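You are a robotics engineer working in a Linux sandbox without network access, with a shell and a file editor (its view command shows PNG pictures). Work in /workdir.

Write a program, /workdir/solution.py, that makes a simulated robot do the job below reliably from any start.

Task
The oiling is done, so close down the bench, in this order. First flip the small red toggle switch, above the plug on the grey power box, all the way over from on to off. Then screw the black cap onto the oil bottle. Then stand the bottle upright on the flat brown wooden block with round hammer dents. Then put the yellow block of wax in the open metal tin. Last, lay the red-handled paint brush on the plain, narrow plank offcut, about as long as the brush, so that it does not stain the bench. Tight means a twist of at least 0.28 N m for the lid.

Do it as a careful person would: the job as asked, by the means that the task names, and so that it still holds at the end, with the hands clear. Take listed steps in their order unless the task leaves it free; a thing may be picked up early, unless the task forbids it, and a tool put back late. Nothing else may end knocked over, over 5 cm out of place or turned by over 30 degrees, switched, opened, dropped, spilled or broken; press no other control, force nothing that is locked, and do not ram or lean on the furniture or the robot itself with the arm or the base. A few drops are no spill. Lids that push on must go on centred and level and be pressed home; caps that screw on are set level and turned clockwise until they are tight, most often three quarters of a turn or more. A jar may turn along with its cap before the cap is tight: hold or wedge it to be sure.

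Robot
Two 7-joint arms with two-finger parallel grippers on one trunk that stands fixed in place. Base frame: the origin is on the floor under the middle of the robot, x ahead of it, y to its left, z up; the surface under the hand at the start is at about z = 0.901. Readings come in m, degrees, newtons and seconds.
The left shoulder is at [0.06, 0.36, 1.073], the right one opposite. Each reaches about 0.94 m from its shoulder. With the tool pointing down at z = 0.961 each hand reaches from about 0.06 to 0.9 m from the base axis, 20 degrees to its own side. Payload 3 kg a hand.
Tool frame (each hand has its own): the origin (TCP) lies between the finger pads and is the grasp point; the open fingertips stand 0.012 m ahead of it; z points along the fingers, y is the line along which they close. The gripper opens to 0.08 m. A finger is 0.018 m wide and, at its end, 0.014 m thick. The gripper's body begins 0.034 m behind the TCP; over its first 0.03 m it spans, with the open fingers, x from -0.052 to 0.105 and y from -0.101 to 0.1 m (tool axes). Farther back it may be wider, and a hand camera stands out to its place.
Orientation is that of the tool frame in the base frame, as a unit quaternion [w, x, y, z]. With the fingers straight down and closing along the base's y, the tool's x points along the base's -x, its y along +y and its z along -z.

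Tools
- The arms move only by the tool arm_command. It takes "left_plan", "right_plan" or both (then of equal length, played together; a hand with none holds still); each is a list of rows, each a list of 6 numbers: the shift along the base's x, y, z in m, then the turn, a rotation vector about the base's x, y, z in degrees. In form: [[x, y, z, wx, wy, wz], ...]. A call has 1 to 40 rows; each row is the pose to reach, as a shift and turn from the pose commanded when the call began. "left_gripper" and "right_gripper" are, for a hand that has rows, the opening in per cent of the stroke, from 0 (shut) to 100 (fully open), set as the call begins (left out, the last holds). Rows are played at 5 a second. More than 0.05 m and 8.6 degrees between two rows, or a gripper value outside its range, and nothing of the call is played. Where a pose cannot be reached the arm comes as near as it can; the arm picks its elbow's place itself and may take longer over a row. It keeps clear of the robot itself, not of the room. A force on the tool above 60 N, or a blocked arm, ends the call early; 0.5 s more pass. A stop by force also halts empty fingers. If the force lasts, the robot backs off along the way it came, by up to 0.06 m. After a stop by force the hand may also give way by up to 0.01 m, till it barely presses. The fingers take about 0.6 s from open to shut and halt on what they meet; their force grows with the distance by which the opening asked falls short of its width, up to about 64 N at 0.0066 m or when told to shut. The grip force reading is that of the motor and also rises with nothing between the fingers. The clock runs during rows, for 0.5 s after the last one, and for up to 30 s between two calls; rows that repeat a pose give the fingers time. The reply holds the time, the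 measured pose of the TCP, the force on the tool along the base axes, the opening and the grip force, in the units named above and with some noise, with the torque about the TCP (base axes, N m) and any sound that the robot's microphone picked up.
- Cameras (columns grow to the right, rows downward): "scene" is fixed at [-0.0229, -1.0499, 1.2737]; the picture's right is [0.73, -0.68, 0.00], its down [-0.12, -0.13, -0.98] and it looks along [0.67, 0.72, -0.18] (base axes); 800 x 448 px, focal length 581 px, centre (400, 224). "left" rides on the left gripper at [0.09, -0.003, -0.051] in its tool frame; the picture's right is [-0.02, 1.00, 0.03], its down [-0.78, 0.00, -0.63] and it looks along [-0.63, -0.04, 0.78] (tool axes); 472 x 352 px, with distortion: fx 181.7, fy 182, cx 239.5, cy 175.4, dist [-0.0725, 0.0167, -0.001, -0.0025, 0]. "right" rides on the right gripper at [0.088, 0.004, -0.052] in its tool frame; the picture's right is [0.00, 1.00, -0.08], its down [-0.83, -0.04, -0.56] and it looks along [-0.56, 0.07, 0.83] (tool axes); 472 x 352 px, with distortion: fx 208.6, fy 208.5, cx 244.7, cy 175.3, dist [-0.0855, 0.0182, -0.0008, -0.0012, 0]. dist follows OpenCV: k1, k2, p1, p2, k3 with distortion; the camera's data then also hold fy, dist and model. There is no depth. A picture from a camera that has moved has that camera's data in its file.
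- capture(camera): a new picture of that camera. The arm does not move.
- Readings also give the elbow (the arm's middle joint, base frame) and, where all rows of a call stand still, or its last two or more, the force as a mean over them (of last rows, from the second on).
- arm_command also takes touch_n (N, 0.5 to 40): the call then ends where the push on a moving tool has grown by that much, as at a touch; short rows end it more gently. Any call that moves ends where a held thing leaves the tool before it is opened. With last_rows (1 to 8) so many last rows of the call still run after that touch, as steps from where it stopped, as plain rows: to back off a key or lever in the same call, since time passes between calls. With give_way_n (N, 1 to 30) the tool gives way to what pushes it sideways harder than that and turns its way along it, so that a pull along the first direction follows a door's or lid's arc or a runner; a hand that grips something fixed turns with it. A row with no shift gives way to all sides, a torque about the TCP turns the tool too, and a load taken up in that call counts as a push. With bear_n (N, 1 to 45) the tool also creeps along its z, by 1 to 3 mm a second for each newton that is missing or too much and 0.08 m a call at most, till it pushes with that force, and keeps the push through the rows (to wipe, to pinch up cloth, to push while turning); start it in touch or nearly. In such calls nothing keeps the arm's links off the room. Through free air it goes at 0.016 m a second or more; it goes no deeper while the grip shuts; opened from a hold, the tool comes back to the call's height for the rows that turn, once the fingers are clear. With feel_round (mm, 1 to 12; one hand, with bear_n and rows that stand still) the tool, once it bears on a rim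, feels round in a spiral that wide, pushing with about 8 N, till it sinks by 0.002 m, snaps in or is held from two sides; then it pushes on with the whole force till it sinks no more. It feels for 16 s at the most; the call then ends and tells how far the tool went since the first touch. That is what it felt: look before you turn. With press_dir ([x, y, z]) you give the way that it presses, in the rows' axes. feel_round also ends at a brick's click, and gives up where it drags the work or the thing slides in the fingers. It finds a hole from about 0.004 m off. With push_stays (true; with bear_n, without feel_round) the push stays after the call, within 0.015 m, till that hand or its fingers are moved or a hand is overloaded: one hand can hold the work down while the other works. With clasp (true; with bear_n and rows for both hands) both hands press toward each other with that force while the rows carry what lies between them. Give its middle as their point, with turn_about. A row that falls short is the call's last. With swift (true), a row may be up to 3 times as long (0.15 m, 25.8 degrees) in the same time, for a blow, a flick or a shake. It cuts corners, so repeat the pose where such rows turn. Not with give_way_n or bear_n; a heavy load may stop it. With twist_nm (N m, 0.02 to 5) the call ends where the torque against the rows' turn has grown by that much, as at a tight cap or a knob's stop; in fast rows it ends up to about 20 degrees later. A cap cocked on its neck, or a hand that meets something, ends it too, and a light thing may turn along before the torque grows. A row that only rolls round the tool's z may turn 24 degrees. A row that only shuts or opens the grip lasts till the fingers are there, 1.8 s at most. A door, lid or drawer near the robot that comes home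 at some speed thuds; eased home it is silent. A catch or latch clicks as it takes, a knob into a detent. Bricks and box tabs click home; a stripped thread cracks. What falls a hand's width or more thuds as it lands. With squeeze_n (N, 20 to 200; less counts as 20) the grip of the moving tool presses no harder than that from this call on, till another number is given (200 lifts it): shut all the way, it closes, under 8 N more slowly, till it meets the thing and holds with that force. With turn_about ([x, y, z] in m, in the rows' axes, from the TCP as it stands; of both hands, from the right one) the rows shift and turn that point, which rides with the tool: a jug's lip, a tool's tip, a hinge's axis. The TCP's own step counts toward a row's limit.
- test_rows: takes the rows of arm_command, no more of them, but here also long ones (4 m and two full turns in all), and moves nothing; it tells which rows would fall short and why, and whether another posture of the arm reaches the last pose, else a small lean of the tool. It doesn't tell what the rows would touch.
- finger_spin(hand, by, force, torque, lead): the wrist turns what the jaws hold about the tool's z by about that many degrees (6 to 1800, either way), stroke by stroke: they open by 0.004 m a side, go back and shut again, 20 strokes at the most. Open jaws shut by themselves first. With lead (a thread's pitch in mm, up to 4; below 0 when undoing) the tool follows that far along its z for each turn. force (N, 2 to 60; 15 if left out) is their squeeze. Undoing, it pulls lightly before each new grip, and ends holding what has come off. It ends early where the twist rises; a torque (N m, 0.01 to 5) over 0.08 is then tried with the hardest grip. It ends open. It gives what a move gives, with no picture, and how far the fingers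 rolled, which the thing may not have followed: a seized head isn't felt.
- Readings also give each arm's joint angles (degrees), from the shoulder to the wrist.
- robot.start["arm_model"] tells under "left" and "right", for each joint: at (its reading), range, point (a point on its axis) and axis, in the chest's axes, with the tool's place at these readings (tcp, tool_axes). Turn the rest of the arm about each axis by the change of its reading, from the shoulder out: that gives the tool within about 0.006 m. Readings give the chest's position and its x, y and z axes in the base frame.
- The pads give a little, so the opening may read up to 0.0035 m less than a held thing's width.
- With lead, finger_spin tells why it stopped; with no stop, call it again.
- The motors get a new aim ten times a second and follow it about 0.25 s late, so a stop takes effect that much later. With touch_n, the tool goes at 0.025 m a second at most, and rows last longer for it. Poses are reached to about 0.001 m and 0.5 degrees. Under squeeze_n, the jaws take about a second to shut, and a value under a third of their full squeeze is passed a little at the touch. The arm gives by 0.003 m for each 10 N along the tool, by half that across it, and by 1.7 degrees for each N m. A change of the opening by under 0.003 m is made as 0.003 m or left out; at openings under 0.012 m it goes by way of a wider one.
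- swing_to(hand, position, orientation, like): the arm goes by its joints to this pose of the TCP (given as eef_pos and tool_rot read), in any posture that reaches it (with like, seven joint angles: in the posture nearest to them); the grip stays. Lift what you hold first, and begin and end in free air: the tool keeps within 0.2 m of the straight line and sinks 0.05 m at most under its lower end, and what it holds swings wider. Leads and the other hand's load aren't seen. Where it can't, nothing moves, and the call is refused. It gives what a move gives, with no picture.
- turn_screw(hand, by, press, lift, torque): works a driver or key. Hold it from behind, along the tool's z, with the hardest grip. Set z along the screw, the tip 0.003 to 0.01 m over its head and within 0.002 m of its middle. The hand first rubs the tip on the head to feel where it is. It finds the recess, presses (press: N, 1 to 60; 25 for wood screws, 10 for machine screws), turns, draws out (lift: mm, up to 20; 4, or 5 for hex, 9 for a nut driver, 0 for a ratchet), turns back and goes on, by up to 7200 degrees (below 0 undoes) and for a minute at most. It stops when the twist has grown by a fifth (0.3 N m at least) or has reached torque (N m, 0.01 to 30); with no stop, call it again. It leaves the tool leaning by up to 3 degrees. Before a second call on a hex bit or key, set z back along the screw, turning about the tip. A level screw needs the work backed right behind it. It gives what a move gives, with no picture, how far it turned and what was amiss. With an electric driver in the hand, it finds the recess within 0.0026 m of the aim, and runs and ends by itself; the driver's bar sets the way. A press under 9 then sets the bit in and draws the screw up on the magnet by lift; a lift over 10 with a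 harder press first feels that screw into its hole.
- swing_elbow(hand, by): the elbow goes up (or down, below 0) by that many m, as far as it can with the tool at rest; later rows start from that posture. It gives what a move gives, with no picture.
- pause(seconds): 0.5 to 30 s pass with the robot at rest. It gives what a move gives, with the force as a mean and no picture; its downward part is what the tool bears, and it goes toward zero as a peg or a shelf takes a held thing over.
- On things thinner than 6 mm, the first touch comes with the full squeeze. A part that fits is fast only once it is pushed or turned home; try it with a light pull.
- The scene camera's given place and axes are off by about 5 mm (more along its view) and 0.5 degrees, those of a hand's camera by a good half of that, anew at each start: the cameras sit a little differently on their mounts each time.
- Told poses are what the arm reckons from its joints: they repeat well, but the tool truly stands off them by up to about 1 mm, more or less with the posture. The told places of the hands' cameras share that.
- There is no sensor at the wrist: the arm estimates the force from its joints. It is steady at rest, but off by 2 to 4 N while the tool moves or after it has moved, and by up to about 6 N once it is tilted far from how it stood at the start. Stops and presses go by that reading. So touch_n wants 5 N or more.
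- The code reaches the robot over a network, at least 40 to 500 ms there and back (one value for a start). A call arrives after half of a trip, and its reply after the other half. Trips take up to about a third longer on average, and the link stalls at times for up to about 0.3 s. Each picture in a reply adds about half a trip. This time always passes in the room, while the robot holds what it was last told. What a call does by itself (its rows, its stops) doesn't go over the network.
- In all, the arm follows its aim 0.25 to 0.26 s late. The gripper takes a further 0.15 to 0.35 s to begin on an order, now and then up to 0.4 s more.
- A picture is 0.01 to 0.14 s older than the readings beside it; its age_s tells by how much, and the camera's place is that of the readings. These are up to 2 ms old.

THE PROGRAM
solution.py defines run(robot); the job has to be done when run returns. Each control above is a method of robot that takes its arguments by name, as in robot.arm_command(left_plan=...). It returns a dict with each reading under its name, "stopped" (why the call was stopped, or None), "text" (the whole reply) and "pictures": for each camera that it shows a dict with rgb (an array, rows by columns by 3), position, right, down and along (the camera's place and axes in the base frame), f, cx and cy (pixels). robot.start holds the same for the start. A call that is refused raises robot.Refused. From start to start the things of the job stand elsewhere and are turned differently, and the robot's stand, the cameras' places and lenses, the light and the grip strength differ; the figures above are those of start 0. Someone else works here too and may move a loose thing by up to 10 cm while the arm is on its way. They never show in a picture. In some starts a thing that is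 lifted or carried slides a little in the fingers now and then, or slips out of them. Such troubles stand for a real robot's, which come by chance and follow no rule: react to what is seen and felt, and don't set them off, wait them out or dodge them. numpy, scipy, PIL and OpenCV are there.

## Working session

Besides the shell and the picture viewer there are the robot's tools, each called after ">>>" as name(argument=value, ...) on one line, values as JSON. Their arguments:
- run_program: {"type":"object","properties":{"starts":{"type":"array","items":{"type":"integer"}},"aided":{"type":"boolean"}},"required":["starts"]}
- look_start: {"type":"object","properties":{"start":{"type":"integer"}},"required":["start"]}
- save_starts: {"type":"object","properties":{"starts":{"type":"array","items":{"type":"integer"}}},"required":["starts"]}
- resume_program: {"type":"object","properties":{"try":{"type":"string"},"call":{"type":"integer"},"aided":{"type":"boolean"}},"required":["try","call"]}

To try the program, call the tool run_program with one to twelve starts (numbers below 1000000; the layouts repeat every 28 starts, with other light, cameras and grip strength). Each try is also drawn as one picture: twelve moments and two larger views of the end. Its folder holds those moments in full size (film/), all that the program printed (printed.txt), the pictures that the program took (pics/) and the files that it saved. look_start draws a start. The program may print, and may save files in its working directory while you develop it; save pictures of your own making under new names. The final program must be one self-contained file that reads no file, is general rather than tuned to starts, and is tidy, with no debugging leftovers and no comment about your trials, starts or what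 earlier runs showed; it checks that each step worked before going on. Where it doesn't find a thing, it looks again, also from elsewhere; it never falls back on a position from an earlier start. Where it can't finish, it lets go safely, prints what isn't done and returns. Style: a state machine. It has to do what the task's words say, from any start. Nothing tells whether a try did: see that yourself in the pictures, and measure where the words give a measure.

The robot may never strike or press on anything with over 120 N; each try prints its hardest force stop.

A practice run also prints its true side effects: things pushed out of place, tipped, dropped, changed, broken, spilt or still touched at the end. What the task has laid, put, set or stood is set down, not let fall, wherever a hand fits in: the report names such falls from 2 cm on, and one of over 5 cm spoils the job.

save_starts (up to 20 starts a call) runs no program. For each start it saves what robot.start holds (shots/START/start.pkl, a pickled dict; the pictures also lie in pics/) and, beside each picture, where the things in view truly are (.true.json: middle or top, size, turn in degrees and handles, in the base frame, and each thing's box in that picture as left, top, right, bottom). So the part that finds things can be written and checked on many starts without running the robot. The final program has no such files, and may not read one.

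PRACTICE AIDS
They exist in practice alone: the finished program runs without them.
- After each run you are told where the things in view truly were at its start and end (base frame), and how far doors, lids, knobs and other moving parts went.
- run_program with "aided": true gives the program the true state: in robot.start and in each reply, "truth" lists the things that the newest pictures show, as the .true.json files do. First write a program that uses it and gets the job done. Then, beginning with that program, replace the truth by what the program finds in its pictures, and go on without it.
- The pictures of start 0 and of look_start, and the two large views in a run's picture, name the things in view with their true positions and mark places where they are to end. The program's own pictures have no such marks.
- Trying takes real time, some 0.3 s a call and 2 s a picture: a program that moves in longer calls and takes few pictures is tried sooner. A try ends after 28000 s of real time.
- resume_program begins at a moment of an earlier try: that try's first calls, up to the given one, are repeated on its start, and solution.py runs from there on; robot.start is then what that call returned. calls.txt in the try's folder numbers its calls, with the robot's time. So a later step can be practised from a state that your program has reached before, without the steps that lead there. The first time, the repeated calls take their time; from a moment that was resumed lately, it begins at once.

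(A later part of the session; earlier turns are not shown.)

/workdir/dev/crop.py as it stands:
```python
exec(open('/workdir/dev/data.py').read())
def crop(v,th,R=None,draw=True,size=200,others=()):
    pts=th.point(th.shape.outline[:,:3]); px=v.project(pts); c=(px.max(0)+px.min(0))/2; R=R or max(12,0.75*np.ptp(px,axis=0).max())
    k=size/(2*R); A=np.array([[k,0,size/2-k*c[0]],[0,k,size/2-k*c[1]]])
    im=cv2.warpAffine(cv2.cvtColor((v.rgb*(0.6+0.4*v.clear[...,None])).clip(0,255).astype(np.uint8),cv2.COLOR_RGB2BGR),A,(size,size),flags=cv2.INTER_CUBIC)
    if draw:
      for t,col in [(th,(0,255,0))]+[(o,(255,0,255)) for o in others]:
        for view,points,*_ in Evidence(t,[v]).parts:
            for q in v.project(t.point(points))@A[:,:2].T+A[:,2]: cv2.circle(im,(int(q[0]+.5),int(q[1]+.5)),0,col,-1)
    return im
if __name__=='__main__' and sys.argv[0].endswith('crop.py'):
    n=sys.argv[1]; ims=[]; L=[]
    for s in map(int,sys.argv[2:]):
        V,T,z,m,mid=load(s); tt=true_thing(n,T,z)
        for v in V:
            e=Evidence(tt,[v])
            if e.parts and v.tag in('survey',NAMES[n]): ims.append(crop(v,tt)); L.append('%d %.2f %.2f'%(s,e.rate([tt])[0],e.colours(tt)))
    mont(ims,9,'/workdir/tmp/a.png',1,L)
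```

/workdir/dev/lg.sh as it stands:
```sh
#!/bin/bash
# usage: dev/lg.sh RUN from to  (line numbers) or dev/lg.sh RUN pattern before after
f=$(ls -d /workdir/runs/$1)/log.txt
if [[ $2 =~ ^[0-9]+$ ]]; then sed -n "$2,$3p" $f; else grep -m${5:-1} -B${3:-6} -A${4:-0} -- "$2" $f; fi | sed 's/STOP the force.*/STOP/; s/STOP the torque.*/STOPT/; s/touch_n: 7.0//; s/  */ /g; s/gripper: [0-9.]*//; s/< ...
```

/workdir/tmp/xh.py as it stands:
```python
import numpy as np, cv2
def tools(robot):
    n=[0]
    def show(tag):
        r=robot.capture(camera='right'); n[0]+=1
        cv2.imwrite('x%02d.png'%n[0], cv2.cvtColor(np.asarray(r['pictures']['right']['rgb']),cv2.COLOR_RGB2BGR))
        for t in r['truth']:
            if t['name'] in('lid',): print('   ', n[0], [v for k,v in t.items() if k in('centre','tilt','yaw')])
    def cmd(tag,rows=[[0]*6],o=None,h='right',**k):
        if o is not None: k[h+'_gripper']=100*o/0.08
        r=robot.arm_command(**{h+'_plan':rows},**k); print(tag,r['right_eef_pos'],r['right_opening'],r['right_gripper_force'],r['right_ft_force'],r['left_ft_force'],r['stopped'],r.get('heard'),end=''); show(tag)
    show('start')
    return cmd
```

>>> run_program(starts=[116,122,123,124,125,127,128,129,130,131,132,134])

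```text
start 116: the program ran to its end; ended at 282 s after 129 calls; force stops 0; side effects: none; picture: runs/051_start116/film.png
truly, at the start (base frame, m): power switch middle [0.992, 0.201, 1.106], turned to 24.9 degrees (shut -25.0, open 25.0); linseed oil bottle middle [0.409, 0.302, 0.983], turned -174.0 degrees; striking block middle [0.452, 0.513, 0.912], turned -152.0 degrees; beeswax block middle [0.646, 0.214, 0.911], turned 110.0 degrees; open tin middle [0.826, 0.454, 0.93], turned 30.0 degrees; paint brush middle [0.784, 0.148, 0.908], turned 1.0 degrees; wood offcut middle [0.336, 0.156, 0.916], turned -163.0 degrees; oak peg middle [0.621, 0.502, 0.911], turned -47.0 degrees; lid middle [0.546, 0.242, 0.907], turned -54.0 degrees; wood chip middle [0.697, 0.371, 0.901], turned -142.0 degrees; wooden mallet middle [0.656, 0.798, 0.937], turned 92.0 degrees
truly, at the end (base frame, m): power switch middle [0.992, 0.201, 1.093], turned to -25.0 degrees (shut -25.0, open 25.0); linseed oil bottle middle [0.452, 0.514, 1.008], turned 156.0 degrees; striking block middle [0.452, 0.513, 0.912], turned -152.0 degrees; beeswax block middle [0.823, 0.455, 0.932], turned 77.0 degrees; open tin middle [0.823, 0.455, 0.93], turned 29.0 degrees; paint brush middle [0.335, 0.156, 0.942], turned 15.0 degrees; wood offcut middle [0.336, 0.156, 0.916], turned -163.0 degrees; lid middle [0.452, 0.514, 1.088], turned -154.0 degrees
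truly, parts that move: power switch turns from -25 (shut) to 25 (open) degrees: 24.9 at the start, -25 to 24.9 on the way, -25 at the end; second timber screw slides from 0 (shut) to 35 (open) mm: 0 at the start, 0 to 0 on the way, 0 at the end; vice jaw slides from -70 (shut) to 49 (open) mm: -0 at the start, -0 to -0 on the way, -0 at the end; vice handle turns from 0 (shut) to 360 (open) degrees: -0 at the start, -0 to -0 on the way, -0 at the end; bolt drawer slides from 0 (shut) to 330 (open) mm: 0 at the start, 0 to 0 on the way, 0 at the end
twist n4 max 1.15 end 0.52
All done.

start 122: the program ran to its end; ended at 219 s after 120 calls; force stops 0; side effects: none; picture: runs/051_start122/film.png
truly, at the start (base frame, m): power switch middle [0.856, -0.607, 1.107], turned to 24.9 degrees (shut -25.0, open 25.0); linseed oil bottle middle [0.662, -0.212, 0.985], turned 117.0 degrees; striking block middle [0.777, -0.077, 0.913], turned -32.0 degrees; beeswax block middle [0.727, -0.274, 0.913], turned 58.0 degrees; open tin middle [0.929, -0.303, 0.932], turned -104.0 degrees; paint brush middle [0.667, -0.484, 0.909], turned -44.0 degrees; wood offcut middle [0.535, -0.039, 0.919], turned 24.0 degrees; lid middle [0.563, -0.249, 0.909], turned -26.0 degrees
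truly, at the end (base frame, m): power switch middle [0.856, -0.607, 1.094], turned to -25.0 degrees (shut -25.0, open 25.0); linseed oil bottle middle [0.778, -0.077, 1.01], turned -3.0 degrees; striking block middle [0.777, -0.077, 0.913], turned -32.0 degrees; beeswax block middle [0.932, -0.301, 0.933], turned 24.0 degrees; open tin middle [0.932, -0.302, 0.932], turned -104.0 degrees; paint brush middle [0.533, -0.04, 0.945], turned 24.0 degrees; wood offcut middle [0.535, -0.039, 0.919], turned 24.0 degrees
truly, parts that move: power switch turns from -25 (shut) to 25 (open) degrees: 24.9 at the start, -25 to 24.9 on the way, -25 at the end; vice jaw slides from -70 (shut) to 49 (open) mm: -0 at the start, -0 to -0 on the way, -0 at the end; vice handle turns from 0 (shut) to 360 (open) degrees: -0 at the start, -0 to -0 on the way, -0 at the end; square lock nut turns from 0 (shut) to 180 (open) degrees: 180 at the start, 180 to 180 on the way, 180 at the end; bolt drawer slides from 0 (shut) to 330 (open) mm: 0 at the start, 0 to 0 on the way, 0 at the end; second timber screw slides from 0 (shut) to 35 (open) mm: 0 at the start, 0 to 0 on the way, 0 at the end; first timber screw slides from 0 (shut) to 35 (open) mm: 0 at the start, 0 to 0 on the way, 0 at the end
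twist n4 max 1.08 end 0.35
All done.

start 123: the program ran to its end; ended at 227 s after 131 calls; force stops 0; side effects: none; picture: runs/051_start123/film.png
truly, at the start (base frame, m): power switch middle [0.811, -0.636, 1.108], turned to 24.9 degrees (shut -25.0, open 25.0); linseed oil bottle middle [0.617, -0.297, 0.986], turned -6.0 degrees; striking block middle [0.655, -0.142, 0.915], turned -35.0 degrees; beeswax block middle [0.432, -0.305, 0.914], turned 76.0 degrees; open tin middle [0.796, -0.3, 0.933], turned -18.0 degrees; paint brush middle [0.648, -0.575, 0.91], turned 140.0 degrees; wood offcut middle [0.523, -0.037, 0.919], turned -129.0 degrees
truly, at the end (base frame, m): power switch middle [0.811, -0.636, 1.096], turned to -25.0 degrees (shut -25.0, open 25.0); linseed oil bottle middle [0.657, -0.142, 1.012], turned -51.0 degrees; striking block middle [0.655, -0.142, 0.915], turned -35.0 degrees; beeswax block middle [0.798, -0.301, 0.935], turned 19.0 degrees; open tin middle [0.797, -0.301, 0.933], turned -19.0 degrees; paint brush middle [0.523, -0.038, 0.944], turned 52.0 degrees; wood offcut middle [0.523, -0.037, 0.919], turned -129.0 degrees
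truly, parts that move: power switch turns from -25 (shut) to 25 (open) degrees: 24.9 at the start, -25 to 24.9 on the way, -25 at the end; vice jaw slides from -70 (shut) to 49 (open) mm: -0 at the start, -0 to -0 on the way, -0 at the end; square lock nut turns from 0 (shut) to 180 (open) degrees: 180 at the start, 180 to 180 on the way, 180 at the end; second timber screw slides from 0 (shut) to 35 (open) mm: 0 at the start, 0 to 0 on the way, 0 at the end; vice handle turns from 0 (shut) to 360 (open) degrees: -0 at the start, -0 to -0 on the way, -0 at the end
twist n17 max 0.82 end 0.41
All done.

start 124: the program ran to its end; ended at 193 s after 112 calls; force stops 0; side effects: none; picture: runs/051_start124/film.png
truly, at the start (base frame, m): power switch middle [0.845, -0.611, 1.1], turned to 24.9 degrees (shut -25.0, open 25.0); linseed oil bottle middle [0.643, -0.313, 0.977], turned 119.0 degrees; striking block middle [0.707, -0.081, 0.905], turned 102.0 degrees; beeswax block middle [0.584, -0.396, 0.905], turned 151.0 degrees; open tin middle [0.884, -0.358, 0.924], turned 111.0 degrees; paint brush middle [0.615, -0.51, 0.902], turned -41.0 degrees; wood offcut middle [0.492, -0.063, 0.911], turned -132.0 degrees; lid middle [0.541, -0.282, 0.901], turned 19.0 degrees
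truly, at the end (base frame, m): power switch middle [0.845, -0.611, 1.087], turned to -25.0 degrees (shut -25.0, open 25.0); linseed oil bottle middle [0.706, -0.081, 1.001], turned 89.0 degrees; striking block middle [0.707, -0.081, 0.905], turned 102.0 degrees; beeswax block middle [0.883, -0.359, 0.926], turned -153.0 degrees; open tin middle [0.882, -0.358, 0.924], turned 111.0 degrees; paint brush middle [0.492, -0.064, 0.936], turned 48.0 degrees; wood offcut middle [0.492, -0.063, 0.911], turned -132.0 degrees
truly, parts that move: power switch turns from -25 (shut) to 25 (open) degrees: 24.9 at the start, -25 to 24.9 on the way, -25 at the end; vice jaw slides from -70 (shut) to 49 (open) mm: -0 at the start, -0 to -0 on the way, -0 at the end; vice handle turns from 0 (shut) to 360 (open) degrees: -0 at the start, -0 to -0 on the way, -0 at the end; square lock nut turns from 0 (shut) to 180 (open) degrees: 180 at the start, 180 to 180 on the way, 180 at the end; second timber screw slides from 0 (shut) to 35 (open) mm: 0 at the start, 0 to 0 on the way, 0 at the end; first timber screw slides from 0 (shut) to 35 (open) mm: 0 at the start, 0 to 0 on the way, 0 at the end
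twist n4 max 0.93 end 0.42
All done.

start 125: the program ran to its end; ended at 305 s after 156 calls; force stops 0; side effects: none; picture: runs/051_start125/film.png
truly, at the start (base frame, m): power switch middle [0.712, -0.679, 1.109], turned to 24.9 degrees (shut -25.0, open 25.0); linseed oil bottle middle [0.556, -0.244, 0.986], turned 129.0 degrees; striking block middle [0.587, 0.052, 0.915], turned -144.0 degrees; beeswax block middle [0.541, -0.403, 0.914], turned 36.0 degrees; open tin middle [0.747, -0.141, 0.934], turned 130.0 degrees; paint brush middle [0.544, -0.547, 0.911], turned -53.0 degrees; wood offcut middle [0.357, -0.069, 0.92], turned 38.0 degrees
truly, at the end (base frame, m): power switch middle [0.712, -0.679, 1.096], turned to -25.0 degrees (shut -25.0, open 25.0); linseed oil bottle middle [0.585, 0.054, 1.011], turned 98.0 degrees; striking block middle [0.587, 0.052, 0.915], turned -144.0 degrees; beeswax block middle [0.744, -0.144, 0.936], turned 44.0 degrees; open tin middle [0.743, -0.144, 0.934], turned 131.0 degrees; paint brush middle [0.36, -0.068, 0.946], turned -140.0 degrees; wood offcut middle [0.357, -0.069, 0.92], turned 39.0 degrees
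truly, parts that move: power switch turns from -25 (shut) to 25 (open) degrees: 24.9 at the start, -25 to 24.9 on the way, -25 at the end; vice jaw slides from -70 (shut) to 49 (open) mm: -0 at the start, -0 to -0 on the way, -0 at the end; square lock nut turns from 0 (shut) to 180 (open) degrees: 180 at the start, 180 to 180 on the way, 180 at the end; bolt drawer slides from 0 (shut) to 330 (open) mm: 0 at the start, 0 to 0 on the way, 0 at the end; vice handle turns from 0 (shut) to 360 (open) degrees: -0 at the start, -0 to -0 on the way, -0 at the end; second timber screw slides from 0 (shut) to 35 (open) mm: 0 at the start, 0 to 0 on the way, 0 at the end
twist n4 max 0.95 end 0.45
LAY_BRUSH: the brush slipped out of the fingers
All done.

start 127: the program ran to its end; ended at 291 s after 155 calls; force stops 0; side effects: none; picture: runs/051_start127/film.png
truly, at the start (base frame, m): power switch middle [0.887, -0.386, 1.109], turned to 24.9 degrees (shut -25.0, open 25.0); linseed oil bottle middle [0.609, -0.022, 0.986], turned 133.0 degrees; striking block middle [0.763, 0.093, 0.915], turned -34.0 degrees; beeswax block middle [0.701, -0.084, 0.914], turned 53.0 degrees; open tin middle [0.912, -0.058, 0.933], turned -135.0 degrees; paint brush middle [0.688, -0.281, 0.911], turned -46.0 degrees; wood offcut middle [0.518, 0.146, 0.918], turned 168.0 degrees; battery charger plug middle [0.887, -0.386, 1.017], turned -130.0 degrees
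truly, at the end (base frame, m): power switch middle [0.887, -0.386, 1.096], turned to -25.0 degrees (shut -25.0, open 25.0); linseed oil bottle middle [0.764, 0.093, 1.012], turned -44.0 degrees; striking block middle [0.763, 0.093, 0.915], turned -34.0 degrees; beeswax block middle [0.913, -0.067, 0.939], turned -5.0 degrees; open tin middle [0.915, -0.061, 0.933], turned -136.0 degrees; paint brush middle [0.518, 0.147, 0.943], turned -14.0 degrees; wood offcut middle [0.518, 0.146, 0.918], turned 168.0 degrees
truly, parts that move: power switch turns from -25 (shut) to 25 (open) degrees: 24.9 at the start, -25 to 24.9 on the way, -25 at the end; vice jaw slides from -70 (shut) to 49 (open) mm: -0 at the start, -0 to -0 on the way, -0 at the end; vice handle turns from 0 (shut) to 360 (open) degrees: -0 at the start, -0 to -0 on the way, -0 at the end; square lock nut turns from 0 (shut) to 180 (open) degrees: 180 at the start, 180 to 180 on the way, 180 at the end; second timber screw slides from 0 (shut) to 35 (open) mm: 0 at the start, 0 to 0 on the way, 0 at the end; first timber screw slides from 0 (shut) to 35 (open) mm: 0 at the start, 0 to 0 on the way, 0 at the end; bolt drawer slides from 0 (shut) to 330 (open) mm: 0 at the start, 0 to 0 on the way, 0 at the end
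twist n3 max 0.81 end 0.33
STAND_BOTTLE: there is no free way to the work
All done.

start 128: the program ran to its end; ended at 494 s after 302 calls; force stops 0; side effects: none; picture: runs/051_start128/film.png
truly, at the start (base frame, m): power switch middle [0.83, -0.575, 1.098], turned to 24.9 degrees (shut -25.0, open 25.0); linseed oil bottle middle [0.615, -0.173, 0.976], turned -176.0 degrees; striking block middle [0.744, 0.02, 0.905], turned 169.0 degrees; beeswax block middle [0.706, -0.257, 0.904], turned 106.0 degrees; open tin middle [0.922, -0.32, 0.923], turned -61.0 degrees; paint brush middle [0.653, -0.438, 0.9], turned -52.0 degrees; wood offcut middle [0.531, 0.04, 0.909], turned -128.0 degrees
truly, at the end (base frame, m): power switch middle [0.83, -0.575, 1.085], turned to -25.0 degrees (shut -25.0, open 25.0); linseed oil bottle middle [0.746, 0.019, 1.003], turned 163.0 degrees; striking block middle [0.744, 0.02, 0.905], turned 169.0 degrees; beeswax block middle [0.927, -0.31, 0.925], turned 14.0 degrees; open tin middle [0.927, -0.311, 0.923], turned -59.0 degrees; paint brush middle [0.625, -0.376, 0.916], turned -55.0 degrees; wood offcut middle [0.531, 0.04, 0.909], turned -128.0 degrees
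truly, parts that move: power switch turns from -25 (shut) to 25 (open) degrees: 24.9 at the start, -25 to 24.9 on the way, -25 at the end; vice jaw slides from -70 (shut) to 49 (open) mm: -0 at the start, -0 to -0 on the way, -0 at the end; vice handle turns from 0 (shut) to 360 (open) degrees: -0 at the start, -0 to -0 on the way, -0 at the end; square lock nut turns from 0 (shut) to 180 (open) degrees: 180 at the start, 180 to 180 on the way, 180 at the end; bolt drawer slides from 0 (shut) to 330 (open) mm: 0 at the start, 0 to 0 on the way, 0 at the end; second timber screw slides from 0 (shut) to 35 (open) mm: 0 at the start, 0 to 0 on the way, 0 at the end
twist n5 max 0.82 end 0.37
LAY_BRUSH: the brush slipped out of the fingers
SURVEY: not found: brush
SURVEY: not found: brush
SURVEY: not found: brush
SURVEY: not found: brush
SURVEY: not found: brush
Not done: lay the brush on the offcut

start 129: the program ran to its end; ended at 216 s after 116 calls; force stops 0; side effects: none; picture: runs/051_start129/film.png
truly, at the start (base frame, m): power switch middle [0.787, -0.637, 1.106], turned to 24.9 degrees (shut -25.0, open 25.0); linseed oil bottle middle [0.625, -0.286, 0.984], turned -52.0 degrees; striking block middle [0.658, -0.089, 0.912], turned 47.0 degrees; beeswax block middle [0.532, -0.227, 0.912], turned -131.0 degrees; open tin middle [0.822, -0.351, 0.931], turned 130.0 degrees; paint brush middle [0.603, -0.513, 0.908], turned -47.0 degrees; wood offcut middle [0.389, -0.123, 0.916], turned 97.0 degrees; lid middle [0.484, -0.297, 0.908], turned -38.0 degrees
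truly, at the end (base frame, m): power switch middle [0.787, -0.637, 1.094], turned to -25.0 degrees (shut -25.0, open 25.0); linseed oil bottle middle [0.66, -0.091, 1.008], turned -82.0 degrees; striking block middle [0.658, -0.089, 0.912], turned 47.0 degrees; beeswax block middle [0.824, -0.351, 0.933], turned -15.0 degrees; open tin middle [0.824, -0.351, 0.931], turned 131.0 degrees; paint brush middle [0.393, -0.123, 0.941], turned 97.0 degrees; wood offcut middle [0.396, -0.122, 0.916], turned 99.0 degrees
truly, parts that move: power switch turns from -25 (shut) to 25 (open) degrees: 24.9 at the start, -25 to 24.9 on the way, -25 at the end; vice jaw slides from -70 (shut) to 49 (open) mm: -0 at the start, -0 to -0 on the way, -0 at the end; vice handle turns from 0 (shut) to 360 (open) degrees: -0 at the start, -0 to -0 on the way, -0 at the end; square lock nut turns from 0 (shut) to 180 (open) degrees: 180 at the start, 180 to 180 on the way, 180 at the end; bolt drawer slides from 0 (shut) to 330 (open) mm: 0 at the start, 0 to 0 on the way, 0 at the end; second timber screw slides from 0 (shut) to 35 (open) mm: 0 at the start, 0 to 0 on the way, 0 at the end; first timber screw slides from 0 (shut) to 35 (open) mm: 0 at the start, 0 to 0 on the way, 0 at the end
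twist n3 max 0.88 end 0.38
All done.

start 130: the program ran to its end; ended at 265 s after 131 calls; force stops 0; side effects: none; picture: runs/051_start130/film.png
truly, at the start (base frame, m): power switch middle [0.774, -0.678, 1.1], turned to 24.9 degrees (shut -25.0, open 25.0); linseed oil bottle middle [0.545, -0.073, 0.978], turned 139.0 degrees; striking block middle [0.629, -0.159, 0.906], turned -46.0 degrees; beeswax block middle [0.535, -0.426, 0.906], turned -115.0 degrees; open tin middle [0.796, -0.379, 0.925], turned -19.0 degrees; paint brush middle [0.584, -0.571, 0.902], turned -45.0 degrees; wood offcut middle [0.384, -0.082, 0.912], turned -128.0 degrees
truly, at the end (base frame, m): power switch middle [0.774, -0.678, 1.088], turned to -25.0 degrees (shut -25.0, open 25.0); linseed oil bottle middle [0.63, -0.159, 1.001], turned 110.0 degrees; striking block middle [0.629, -0.159, 0.906], turned -46.0 degrees; beeswax block middle [0.684, -0.458, 0.956], turned -83.0 degrees; open tin middle [0.796, -0.379, 0.925], turned -19.0 degrees; paint brush middle [0.39, -0.083, 0.939], turned -129.0 degrees; wood offcut middle [0.384, -0.082, 0.912], turned -128.0 degrees
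truly, parts that move: power switch turns from -25 (shut) to 25 (open) degrees: 24.9 at the start, -25 to 24.9 on the way, -25 at the end; vice jaw slides from -70 (shut) to 49 (open) mm: -0 at the start, -0 to -0 on the way, -0 at the end; square lock nut turns from 0 (shut) to 180 (open) degrees: 180 at the start, 180 to 180 on the way, 180 at the end; vice handle turns from 0 (shut) to 360 (open) degrees: -0 at the start, -0 to -0 on the way, -0 at the end; second timber screw slides from 0 (shut) to 35 (open) mm: 0 at the start, 0 to 0 on the way, 0 at the end; first timber screw slides from 0 (shut) to 35 (open) mm: 0 at the start, 0 to 0 on the way, 0 at the end; bolt drawer slides from 0 (shut) to 330 (open) mm: 0 at the start, 0 to 0 on the way, 0 at the end
arm gap 0.019 call 65 move<tighten_cap
arm gap 0.019 call 66 grip<tighten_cap
twist n4 max 0.92 end 0.40
arm gap 0.019 call 71 grip<tighten_cap
All done.

start 131: the program ran to its end; ended at 361 s after 233 calls; force stops 0; side effects: none; picture: runs/051_start131/film.png
truly, at the start (base frame, m): power switch middle [0.744, -0.667, 1.111], turned to 24.9 degrees (shut -25.0, open 25.0); linseed oil bottle middle [0.548, -0.228, 0.988], turned 56.0 degrees; striking block middle [0.559, -0.018, 0.916], turned 158.0 degrees; beeswax block middle [0.603, -0.324, 0.916], turned 152.0 degrees; open tin middle [0.786, -0.38, 0.936], turned -36.0 degrees; paint brush middle [0.564, -0.538, 0.913], turned -47.0 degrees; wood offcut middle [0.303, -0.106, 0.921], turned 52.0 degrees
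truly, at the end (base frame, m): power switch middle [0.744, -0.667, 1.098], turned to -25.0 degrees (shut -25.0, open 25.0); linseed oil bottle middle [0.533, -0.233, 0.988], turned 4.0 degrees; striking block middle [0.559, -0.018, 0.916], turned 158.0 degrees; beeswax block middle [0.603, -0.324, 0.916], turned 152.0 degrees; open tin middle [0.786, -0.38, 0.936], turned -36.0 degrees; paint brush middle [0.564, -0.538, 0.913], turned -47.0 degrees; wood offcut middle [0.303, -0.106, 0.921], turned 52.0 degrees
truly, parts that move: power switch turns from -25 (shut) to 25 (open) degrees: 24.9 at the start, -25 to 24.9 on the way, -25 at the end; vice jaw slides from -70 (shut) to 49 (open) mm: -0 at the start, -0 to -0 on the way, -0 at the end; vice handle turns from 0 (shut) to 360 (open) degrees: -0 at the start, -0 to -0 on the way, -0 at the end; bolt drawer slides from 0 (shut) to 330 (open) mm: 0 at the start, 0 to 0 on the way, 0 at the end
SEAT_CAP: the cap slipped out of the fingers
SURVEY: not found: cap
SURVEY: not found: bottle, cap
SURVEY: not found: cap
SURVEY: not found: bottle, cap
SURVEY: not found: bottle, cap
Not done: put the cap on the bottle; screw the cap tight; stand the bottle on the block; put the wax in the tin; lay the brush on the offcut

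start 132: the program ran to its end; ended at 215 s after 124 calls; force stops 0; side effects: none; picture: runs/051_start132/film.png
truly, at the start (base frame, m): power switch middle [0.791, -0.603, 1.114], turned to 24.9 degrees (shut -25.0, open 25.0); linseed oil bottle middle [0.642, -0.241, 0.992], turned 80.0 degrees; striking block middle [0.659, 0.028, 0.921], turned -49.0 degrees; beeswax block middle [0.464, -0.24, 0.92], turned -52.0 degrees; open tin middle [0.835, -0.316, 0.939], turned 49.0 degrees; paint brush middle [0.652, -0.533, 0.916], turned -43.0 degrees; wood offcut middle [0.377, -0.115, 0.926], turned -160.0 degrees
truly, at the end (base frame, m): power switch middle [0.791, -0.603, 1.102], turned to -25.0 degrees (shut -25.0, open 25.0); linseed oil bottle middle [0.66, 0.036, 1.017], turned 51.0 degrees; striking block middle [0.659, 0.028, 0.921], turned -49.0 degrees; beeswax block middle [0.837, -0.317, 0.941], turned 2.0 degrees; open tin middle [0.836, -0.317, 0.939], turned 49.0 degrees; paint brush middle [0.381, -0.116, 0.953], turned -160.0 degrees; wood offcut middle [0.377, -0.115, 0.926], turned -160.0 degrees
truly, parts that move: power switch turns from -25 (shut) to 25 (open) degrees: 24.9 at the start, -25 to 24.9 on the way, -25 at the end; vice jaw slides from -70 (shut) to 49 (open) mm: -0 at the start, -0 to -0 on the way, -0 at the end; vice handle turns from 0 (shut) to 360 (open) degrees: -0 at the start, -0 to -0 on the way, -0 at the end; square lock nut turns from 0 (shut) to 180 (open) degrees: 180 at the start, 180 to 180 on the way, 180 at the end; second timber screw slides from 0 (shut) to 35 (open) mm: 0 at the start, 0 to 0 on the way, 0 at the end; first timber screw slides from 0 (shut) to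 35 (open) mm: 0 at the start, 0 to 0 on the way, 0 at the end
twist n4 max 0.87 end 0.45
All done.

start 134: the program ran to its end; ended at 249 s after 137 calls; force stops 0; side effects: none; picture: runs/051_start134/film.png
truly, at the start (base frame, m): power switch middle [0.813, -0.656, 1.103], turned to 24.9 degrees (shut -25.0, open 25.0); linseed oil bottle middle [0.564, -0.255, 0.981], turned 175.0 degrees; striking block middle [0.655, -0.128, 0.909], turned -33.0 degrees; beeswax block middle [0.787, -0.342, 0.909], turned 44.0 degrees; open tin middle [0.914, -0.409, 0.928], turned -16.0 degrees; paint brush middle [0.625, -0.555, 0.905], turned -39.0 degrees; wood offcut middle [0.469, -0.043, 0.913], turned 83.0 degrees; lid middle [0.527, -0.433, 0.905], turned -19.0 degrees
truly, at the end (base frame, m): power switch middle [0.813, -0.656, 1.091], turned to -25.0 degrees (shut -25.0, open 25.0); linseed oil bottle middle [0.657, -0.128, 1.005], turned 145.0 degrees; striking block middle [0.655, -0.128, 0.909], turned -33.0 degrees; beeswax block middle [0.921, -0.405, 0.93], turned -144.0 degrees; open tin middle [0.921, -0.405, 0.928], turned -16.0 degrees; paint brush middle [0.468, -0.043, 0.938], turned 83.0 degrees; wood offcut middle [0.469, -0.043, 0.913], turned 83.0 degrees
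truly, parts that move: power switch turns from -25 (shut) to 25 (open) degrees: 24.9 at the start, -25 to 24.9 on the way, -25 at the end; vice jaw slides from -70 (shut) to 49 (open) mm: -0 at the start, -0 to -0 on the way, -0 at the end; vice handle turns from 0 (shut) to 360 (open) degrees: -0 at the start, -0 to -0 on the way, -0 at the end; second timber screw slides from 0 (shut) to 35 (open) mm: 0 at the start, 0 to 0 on the way, 0 at the end
twist n4 max 0.92 end 0.48
LAY_BRUSH: the brush slipped out of the fingers
All done.
```

```bash
cd /workdir && dev/lg.sh 051_start130 "locate wax" 3 26; echo; for s in 125 128 134; do dev/lg.sh 051_start$s "slipped" 8 0; echo; done; dev/lg.sh 051_start131 "slipped" 16 0
```

```text
 locate bottle True [ 630.5 -160.5 918. ] yaw-0 s0.48 
88 t173 r go n9 p528.1,-444.0,991.9 o62.3 F-1,0,-1 Mz0.14 q-32,-7,21,138,4,48,-78  
89 snap#21 r seize<pick_up<deliver<stow_wax
 locate wax True [ 536.3 -426.4 894.1] yaw64 s0.42 
90 t174 r go n1 p528.8,-443.1,991.9 o62.3 F-2,1,-1 Mz0.20 q-32,-6,22,138,3,48,-76  
91 t179 r feel<seize<pick_up n12 p527.9,-442.2,922.7 o62.3 F-1,0,-1 Mz0.37 q 
92 t181 r grip<seize<pick_up n1 p527.9,-442.1,922.8 o39.4 F-1,1,-1 Mz0.37 q squeeze_n: 30,  
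93 t182 r move<seize<pick_up n4 p527.6,-443.4,992.3 o39.4 F-2,0,-1 Mz0.15 q 
94 t188 r go n19 p802.8,-380.3,1042.0 o39.2 F-3,-1,-4 Mz0.19 q-37,33,30,102,-77,-8,-129 
95 snap#22 r carry<set_down<deliver<stow_wax
 refine follow_slide [ 813.5 -377.8 1007.7] yaw10 s0.17
 grasp [17.8 -0.6 28.7] [ -0.5 0.5 179.9] held [ 815.7 -377.4 1010.9] yaw10 s0.42 
 locate tin False [ 797.7 -380. 894.1] yaw0 s0.45 
96 t190 r go<inspect<home_in n3 p818.7,-466.5,1071.6 o39.2 F-4,-0,-3 Mz0.38 q-61,45,57,100,-62,5,-160 
97 t192 r go<inspect<home_in n0 p818.8,-467.0,1071.7 o39.2 F-4,1,-3 Mz0.17 q-51,35,47,106,-15,-2,-197 by: 0.3 
98 snap#23 r carry<set_down<deliver<stow_wax
 refine follow_slide [ 829. -464.5 1038.4] yaw10 s0.16
 grasp [17.8 -0.6 28.7] [ -0.5 0.5 179.9] held [ 831.6 -464.1 1040.6] yaw10 s0.42 
 locate tin False [ 797.7 -380. 894.1] yaw0 s0.45 
99 t196 r go<inspect<home_in n5 p786.5,-293.0,1072.0 o39.2 F-6,1,-4 Mz-0.09 q-12,21,17,116,-8,-11,-181 
100 snap#24 r carry<set_down<deliver<stow_wax
 refine follow_slide [ 797.7 -290.3 1037.2] yaw10 s0.12
 grasp [17.8 -0.6 28.7] [ -0.5 0.5 179.9] held [ 799.3 -290. 1040.9] yaw10 s0.42 
 locate tin True [ 797.6 -379.1 894.1] yaw0 s0.43 
101 t198 r go n3 p802.1,-379.4,1042.1 o39.2 F-4,1,-3 Mz0.00 q-33,29,30,113,-20,-13,-181 
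102 t199 r go n0 p802.4,-379.6,1041.6 o39.2 F-4,3,-2 Mz-0.19 q-32,29,30,113,-19,-13,-181 by: 0.3 
103 t204 r feel<set_down<deliver n11 p789.8,-380.7,971.9 o39.2 F-5,1,-2 Mz-0.03 q 
104 t205 r grip<let_go<set_down n1 p790.0,-380.6,971.7 o44.3 F-5,1,-2 Mz-0.01 q  
105 t207 r move<shift<let_go n5 p801.5,-378.2,1041.3 o44.3 F-4,1,-1 Mz-0.04 q 
106 t208 r move<rise<deliver n2 p801.5,-378.5,1091.2 o44.3 F-5,1,-3 Mz-0.04 q 

 locate brush True [ 544.7 -547.4 902. ] yaw-53 s0.48 
112 t215 r go n1 p522.1,-516.9,989.7 o45.1 F0,-0,2 Mz-0.17 q-17,-6,-4,140,12,41,23  
113 t220 r feel<seize<pick_up n16 p521.9,-517.6,920.7 o45.1 F1,0,2 Mz-0.07 q STOP
114 t222 r grip<seize<pick_up n1 p521.9,-517.6,920.7 o22.8 F1,1,2 Mz-0.08 q squeeze_n: 50,  
115 t223 r move<seize<pick_up n4 p521.6,-517.3,989.2 o22.8 F1,0,1 Mz-0.09 q 
116 t228 r go n22 p438.6,-226.4,1017.0 o0.0 F0,-0,1 Mz-0.15 q16,-16,4,143,-0,63,-96 STOP the held thing left the tool; the commanded pose HEARD thud
117 t230 l check_load<check<go n0 p366.4,797.7,1338.0 o80.0 F-0,1,-0 Mz-0.01 q-25,1,-30,78,0,101,-55 
117 t230 r check_load<check<go n0 p438.6,-226.4,1017.0 o0.0 F0,-0,2 Mz-0.13 q16,-16,4,143,-0,63,-96 
## LAY_BRUSH: the brush slipped out of the fingers

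 locate brush True [ 652.5 -437.1 892.8] yaw-53 s0.49 
124 t240 r go n1 p629.0,-407.2,980.4 o44.4 F2,1,-0 Mz-0.05 q20,8,-27,126,16,41,34  
125 t245 r feel<seize<pick_up n16 p629.4,-406.5,910.0 o44.4 F0,-2,-0 Mz0.01 q STOP
126 t246 r grip<seize<pick_up n1 p629.4,-406.5,910.0 o23.5 F0,-2,-0 Mz0.02 q squeeze_n: 50,  
127 t248 r move<seize<pick_up n4 p629.4,-406.9,979.9 o23.2 F1,0,-1 Mz-0.04 q 
128 t250 r go n22 p622.1,-354.1,1004.3 o0.0 F1,1,-0 Mz0.03 q23,6,-25,123,16,49,9 STOP the held thing left the tool; the commanded pose 
129 t251 l check_load<check<go n0 p367.2,797.7,1338.6 o79.5 F-1,-1,1 Mz0.07 q-25,1,-31,78,0,101,-55 
129 t251 r check_load<check<go n0 p622.1,-354.3,1004.2 o0.0 F1,1,-0 Mz0.04 q23,6,-25,123,16,49,9 
## LAY_BRUSH: the brush slipped out of the fingers

98 snap#25 r seize<pick_up<deliver<lay_brush
 locate brush True [ 626.3 -555.6 897.1] yaw-39 s0.39 
99 t178 r go n1 p596.6,-531.9,984.5 o44.6 F-1,1,0 Mz-0.06 q-1,8,-19,124,16,47,9  
100 t182 r feel<seize<pick_up n16 p596.9,-531.8,915.1 o44.6 F1,-0,1 Mz0.00 q STOP
101 t184 r grip<seize<pick_up n1 p597.3,-531.3,915.0 o22.5 F1,2,-0 Mz0.06 q squeeze_n: 50,  
102 t186 r move<seize<pick_up n4 p596.4,-531.4,984.3 o10.8 F0,0,-0 Mz-0.10 q STOP the held thing left the tool; the commanded pose 
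103 t188 l check_load<check<seize n0 p367.0,797.9,1338.8 o80.0 F-2,1,1 Mz0.27 q 
103 t188 r check_load<check<seize n0 p596.4,-531.3,984.2 o0.7 F0,0,-2 Mz-0.04 q 
## LAY_BRUSH: the brush slipped out of the fingers

45 t79 r feel<tap_onto_neck<seat_cap n7 p547.5,-227.5,1085.8 o30.2 F-1,-0,-0 Mz-0.01 q STOP
46 t80 r tap_onto_neck<seat_cap n2 p548.5,-228.6,1091.6 o30.2 F-2,-0,-0 Mz-0.18 q 
47 t83 r feel<tap_onto_neck<seat_cap n7 p548.8,-228.3,1076.8 o30.2 F-4,-0,-1 Mz0.03 q STOP
48 t84 r grip<seat_cap n1 p548.8,-228.3,1076.8 o30.2 F-4,-0,-1 Mz0.04 q squeeze_n: 200,  
49 t88 r stroke<seat_cap n16 p548.9,-228.0,1075.6 o30.2 F-1,-2,-0 Mz-0.24 q 
50 t89 r grip<regrip<stroke n1 p548.8,-227.9,1075.6 o44.3 F-1,-0,-0 Mz-0.26 q  
51 t91 r turn<regrip<stroke n5 p548.5,-227.4,1075.6 o44.3 F-3,0,1 Mz-0.21 q 
52 t93 r grip<regrip<stroke n1 p548.8,-228.0,1075.4 o30.2 F-4,-0,0 Mz-0.19 q squeeze_n: 200,  
53 t98 r stroke<seat_cap n16 p549.2,-229.0,1075.5 o30.2 F-1,-0,1 Mz-0.07 q 
54 t99 r grip<regrip<stroke n1 p548.6,-228.2,1075.3 o44.3 F-0,-2,2 Mz-0.12 q  
55 t101 r turn<regrip<stroke n5 p548.6,-228.3,1074.9 o44.3 F-1,-0,-1 Mz-0.05 q 
56 t102 r grip<regrip<stroke n1 p548.7,-228.3,1074.9 o28.4 F-1,-0,-0 Mz-0.05 q squeeze_n: 200,  
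57 t106 r stroke<seat_cap n16 p548.4,-228.1,1074.2 o28.4 F-3,2,-1 Mz-0.14 q 
58 t108 r grip<regrip<stroke n1 p548.4,-228.1,1074.2 o44.3 F-1,2,-0 Mz-0.12 q  
59 t110 r turn<regrip<stroke n5 p548.3,-227.7,1073.8 o44.3 F-2,1,-1 Mz-0.23 q 
60 t111 r grip<regrip<stroke n1 p548.2,-228.1,1073.7 o0.0 F-2,1,-2 Mz-0.25 q squeeze_n: 200,  
## SEAT_CAP: the cap slipped out of the fingers
```

```bash
cd /workdir && dev/lg.sh 051_start130 "^106 " 0 8; python dev/rundata.py 051_start130:21,24,25,26 051_start128:40,42
```

```text
106 t208 r move<rise<deliver n2 p801.5,-378.5,1091.2 o44.3 F-5,1,-3 Mz-0.04 q 
107 snap#25 r inspect<deliver<stow_wax
 yellow True [0.52]
 locate wax True [ 797.6 -379.1 898.1] yaw0 s0.00 
108 t214 r go n21 p637.6,-490.8,1016.6 o44.3 F-0,1,-1 Mz0.00 q40,40,-65,94,25,87,-61  
109 t218 r go n10 p560.6,-544.2,982.4 o44.3 F-2,0,0 Mz0.02 q60,36,-89,127,54,63,-14  
110 t220 r go n0 p560.4,-544.1,982.0 o44.3 F-1,-0,-1 Mz0.08 q51,9,-74,130,25,47,5 by: 0.3 
111 snap#26 r seize<pick_up<deliver<lay_brush
 locate brush True [ 585.7 -570.7 894.1] yaw-44 s0.42 
```

View /workdir/tmp/a.png

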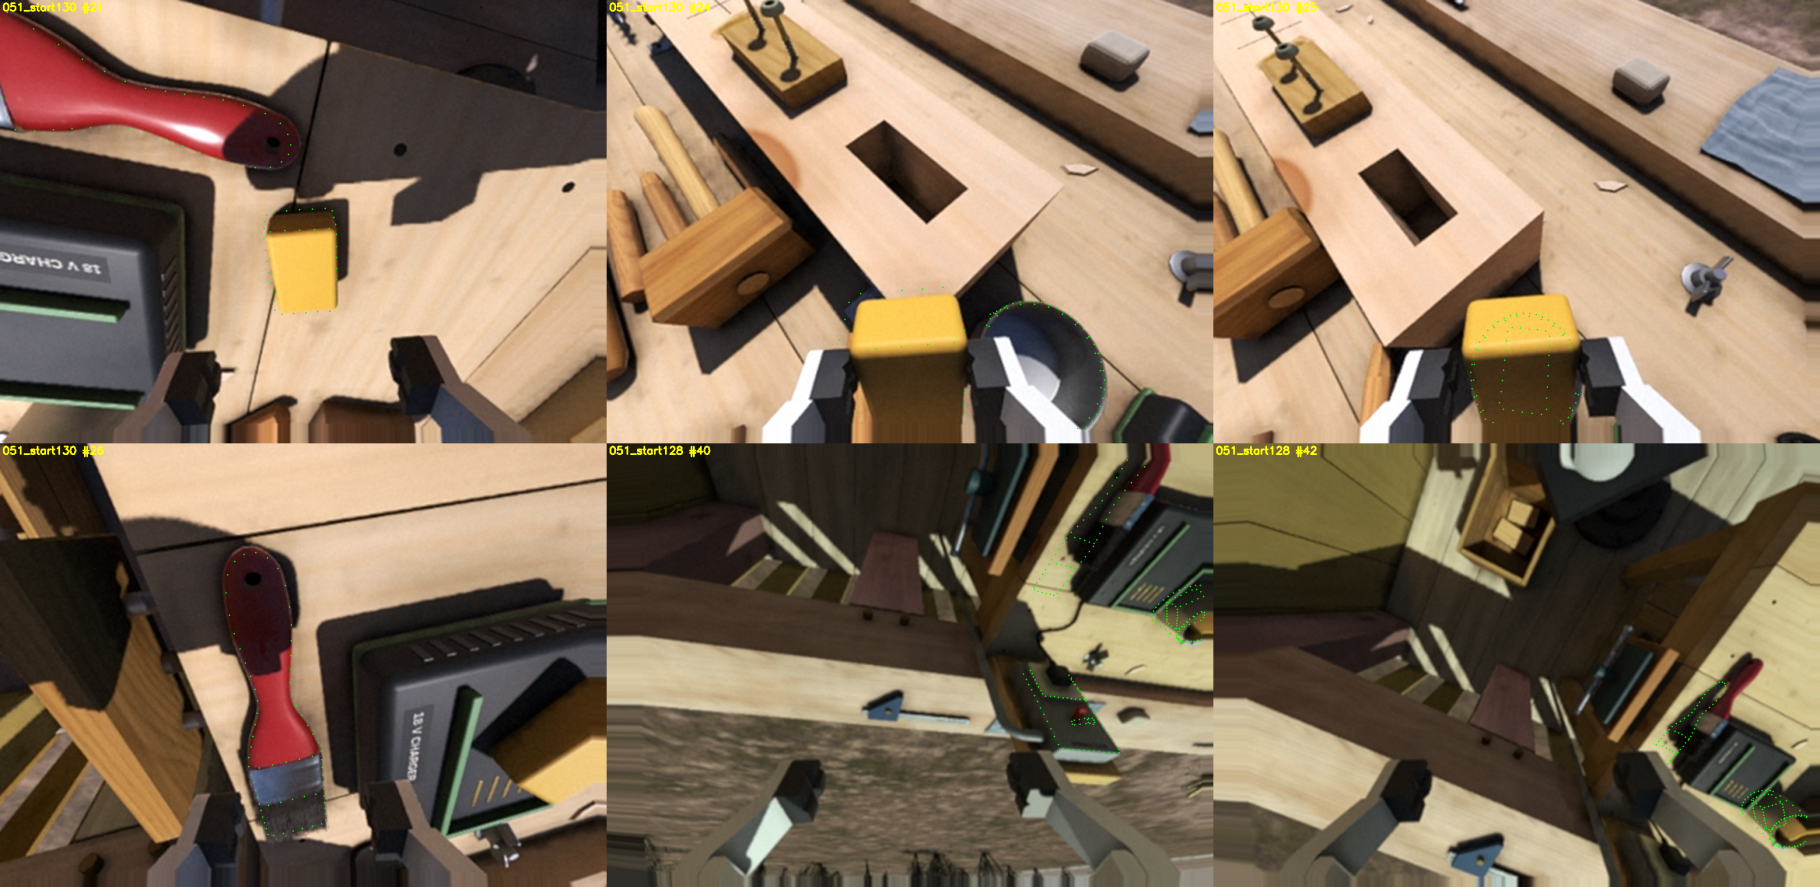

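```bash
cd /workdir && grep -n "WAX_SIZE =\|^TIN" src/40_shapes.py; sed "s/in('lid',)/in('beeswax block',)/; s/'centre','tilt','yaw'/'centre','tilt','yaw','size'/" tmp/xh.py > solution.py; cat >> solution.py <<'EOF'
def run(robot):
    cmd=tools(robot)
    cmd('open',o=0.0442)
    cmd('wait',[[0]*6]*5)
    cmd('open',o=0.0475)
    cmd('wait',[[0]*6]*5)
    cmd('open',o=0.051)
EOF
```

```text
10:TIN_RADIUS, TIN_BORE, TIN_HEIGHT, TIN_FLOOR = 0.0425, 0.0405, 0.062, 0.004
11:WAX_SIZE = np.array([0.065, 0.040, 0.024])
```

>>> resume_program(try="051_start130", call=103, aided=true)

```text
start 130: the program ran to its end; ended at 216 s after 11 calls; force stops 0; side effects: oil tin is still touched; picture: runs/052_start130/film.png
truly, at the start (base frame, m): power switch middle [0.774, -0.678, 1.1], turned to 24.9 degrees (shut -25.0, open 25.0); linseed oil bottle middle [0.545, -0.073, 0.978], turned 139.0 degrees; striking block middle [0.629, -0.159, 0.906], turned -46.0 degrees; beeswax block middle [0.535, -0.426, 0.906], turned -115.0 degrees; open tin middle [0.796, -0.379, 0.925], turned -19.0 degrees; paint brush middle [0.584, -0.571, 0.902], turned -45.0 degrees; wood offcut middle [0.384, -0.082, 0.912], turned -128.0 degrees
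truly, at the end (base frame, m): power switch middle [0.774, -0.678, 1.088], turned to -25.0 degrees (shut -25.0, open 25.0); linseed oil bottle middle [0.63, -0.159, 1.001], turned 110.0 degrees; striking block middle [0.629, -0.159, 0.906], turned -46.0 degrees; beeswax block middle [0.797, -0.38, 0.927], turned 12.0 degrees; open tin middle [0.797, -0.38, 0.925], turned -19.0 degrees; paint brush middle [0.584, -0.571, 0.902], turned -45.0 degrees; wood offcut middle [0.384, -0.082, 0.912], turned -128.0 degrees; wood chip middle [0.673, -0.344, 0.896], turned 174.0 degrees; oak peg middle [0.726, -0.249, 0.906], turned -168.0 degrees; battery charger middle [0.682, -0.49, 0.921], turned -42.0 degrees; wing nut middle [0.898, -0.562, 0.912], turned -42.0 degrees; wood chip middle [1.016, -0.472, 0.896], turned -83.0 degrees; battery charger cord middle [0.753, -0.63, 0.914]; lid middle [0.63, -0.159, 1.081], turned 176.0 degrees; battery charger plug middle [0.773, -0.678, 1.009], turned -132.0 degrees; wooden mallet middle [0.938, -0.014, 0.93], turned 48.0 degrees
truly, parts that move: power switch turns from -25 (shut) to 25 (open) degrees: 24.9 at the start, -25 to 24.9 on the way, -25 at the end; vice jaw slides from -70 (shut) to 49 (open) mm: -0 at the start, -0 to -0 on the way, -0 at the end; vice handle turns from 0 (shut) to 360 (open) degrees: -0 at the start, -0 to -0 on the way, -0 at the end; bolt drawer slides from 0 (shut) to 330 (open) mm: 0 at the start, 0 to 0 on the way, 0 at the end; second timber screw slides from 0 (shut) to 35 (open) mm: 0 at the start, 0 to 0 on the way, 0 at the end; first timber screw slides from 0 (shut) to 35 (open) mm: 0 at the start, 0 to 0 on the way, 0 at the end
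    1 [[0.794, -0.38, 0.943], [0.065, 0.04, 0.024], 10.0, 57]
open [0.79, -0.3808, 0.9715] 0.0443 0.0 [-5.1, 1.0, -1.6] [-1.3, 0.7, 0.5] None None    2 [[0.794, -0.381, 0.944], [0.065, 0.04, 0.024], 7.0, 57]
wait [0.7901, -0.3808, 0.9715] 0.0443 0.0 [-5.2, 0.9, -1.7] [-1.4, 0.7, 0.5] None None    3 [[0.794, -0.381, 0.944], [0.065, 0.04, 0.024], 7.0, 57]
open [0.7901, -0.3807, 0.9714] 0.0472 0.1 [-5.1, 1.0, -1.8] [-1.3, 0.7, 0.4] None None    4 [[0.794, -0.383, 0.943], [0.065, 0.04, 0.024], 7.0, 58]
wait [0.7901, -0.3807, 0.9714] 0.0472 0.2 [-5.1, 0.7, -1.8] [-1.3, 0.8, 0.4] None None    5 [[0.794, -0.383, 0.943], [0.065, 0.04, 0.024], 8.0, 57]
open [0.7901, -0.3807, 0.9715] 0.0511 0.0 [-5.1, 0.8, -2.0] [-1.4, 0.7, 0.5] None None    6 [[0.797, -0.38, 0.927], [0.065, 0.04, 0.024], 12.0, 37]
```

```bash
cd /workdir && sed "s/in('lid',)/in('beeswax block',)/" tmp/xh.py > tmp/xw.py; cat tmp/xw.py - > solution.py <<'EOF'
def run(robot):
    cmd=tools(robot)
    cmd('open',o=0.0442)
    cmd('up',[[0.0015*i,0,0.009*i,0,0,0] for i in (1,2,3)])
    cmd('close',o=0.033)
    cmd('down',[[-0.00033*i,0,-0.002*i,0,0,0] for i in range(1,22)],touch_n=7)
    cmd('open',o=0.0442)
    for i in range(4): cmd('wait',[[0]*6]*20)
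EOF
```

```text
(no output)
```

>>> resume_program(try="051_start130", call=103, aided=true)

```text
start 130: the program ran to its end; ended at 241 s after 19 calls; force stops 0; side effects: oil tin is still touched; picture: runs/053_start130/film.png
truly, at the start (base frame, m): power switch middle [0.774, -0.678, 1.1], turned to 24.9 degrees (shut -25.0, open 25.0); linseed oil bottle middle [0.545, -0.073, 0.978], turned 139.0 degrees; striking block middle [0.629, -0.159, 0.906], turned -46.0 degrees; beeswax block middle [0.535, -0.426, 0.906], turned -115.0 degrees; open tin middle [0.796, -0.379, 0.925], turned -19.0 degrees; paint brush middle [0.584, -0.571, 0.902], turned -45.0 degrees; wood offcut middle [0.384, -0.082, 0.912], turned -128.0 degrees
truly, at the end (base frame, m): power switch middle [0.774, -0.678, 1.088], turned to -25.0 degrees (shut -25.0, open 25.0); linseed oil bottle middle [0.63, -0.159, 1.001], turned 110.0 degrees; striking block middle [0.629, -0.159, 0.906], turned -46.0 degrees; beeswax block middle [0.795, -0.379, 0.926], turned 7.0 degrees; open tin middle [0.794, -0.379, 0.925], turned -18.0 degrees; paint brush middle [0.584, -0.571, 0.902], turned -45.0 degrees; wood offcut middle [0.384, -0.082, 0.912], turned -128.0 degrees; wood chip middle [0.673, -0.344, 0.896], turned 174.0 degrees; oak peg middle [0.726, -0.249, 0.906], turned -168.0 degrees; battery charger middle [0.682, -0.49, 0.921], turned -42.0 degrees; wing nut middle [0.898, -0.562, 0.912], turned -42.0 degrees; wood chip middle [1.016, -0.472, 0.896], turned -83.0 degrees; battery charger cord middle [0.753, -0.63, 0.914]; battery charger plug middle [0.773, -0.678, 1.009], turned -132.0 degrees; lid middle [0.63, -0.159, 1.081], turned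 176.0 degrees; wooden mallet middle [0.938, -0.014, 0.93], turned 48.0 degrees
truly, parts that move: power switch turns from -25 (shut) to 25 (open) degrees: 24.9 at the start, -25 to 24.9 on the way, -25 at the end; second timber screw slides from 0 (shut) to 35 (open) mm: 0 at the start, 0 to 0 on the way, 0 at the end
    1 [[0.794, -0.38, 0.943], 10.0, 57]
open [0.79, -0.3808, 0.9715] 0.0443 0.0 [-5.2, 0.9, -1.7] [-1.3, 0.7, 0.4] None None    2 [[0.794, -0.381, 0.944], 7.0, 57]
up [0.7945, -0.3807, 0.9986] 0.0443 0.1 [-4.5, 0.7, -1.4] [-1.2, 1.0, 0.6] None None    3 [[0.798, -0.381, 0.97], 7.0, 57]
close [0.7945, -0.3806, 0.9981] 0.0394 27.9 [-4.5, 0.7, -0.9] [-1.3, 1.0, 0.6] None None    4 [[0.798, -0.379, 0.97], 7.0, 57]
down [0.7881, -0.3805, 0.9611] 0.0392 27.9 [-3.4, 0.0, 3.9] [-1.3, 1.5, 1.0] None None    5 [[0.791, -0.379, 0.933], 7.0, 58]
open [0.7881, -0.3803, 0.9614] 0.0423 0.0 [-1.9, -0.4, 1.3] [-1.1, 1.8, 0.9] None None    6 [[0.792, -0.381, 0.933], 8.0, 57]
wait [0.7881, -0.3803, 0.9615] 0.0446 0.0 [-2.4, -0.9, -1.0] [-1.2, 1.8, 0.9] None None    7 [[0.792, -0.381, 0.933], 9.0, 57]
wait [0.7882, -0.3807, 0.9616] 0.0445 0.1 [-4.1, -1.4, 0.3] [-1.3, 1.7, 0.8] None None    8 [[0.795, -0.379, 0.926], 7.0, 34]
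wait [0.7882, -0.3807, 0.9616] 0.0445 0.1 [-4.0, -1.5, 0.4] [-1.3, 1.7, 0.9] None None    9 [[0.795, -0.379, 0.926], 7.0, 34]
wait [0.7882, -0.3807, 0.9616] 0.0445 0.0 [-4.2, -1.5, 0.3] [-1.2, 1.8, 0.8] None None    10 [[0.795, -0.379, 0.926], 7.0, 34]
```

```bash
cd /workdir && sed "s/in('lid',)/in('paint brush',)/" tmp/xh.py > tmp/xb.py; cat tmp/xb.py - > solution.py <<'EOF'
def run(robot):
    cmd=tools(robot)
    for i in range(5): cmd('up',[[0,0,0.0175,0,0,0]])
    for i in range(3): cmd('wait',[[0]*6]*10)
EOF
```

```text
(no output)
```

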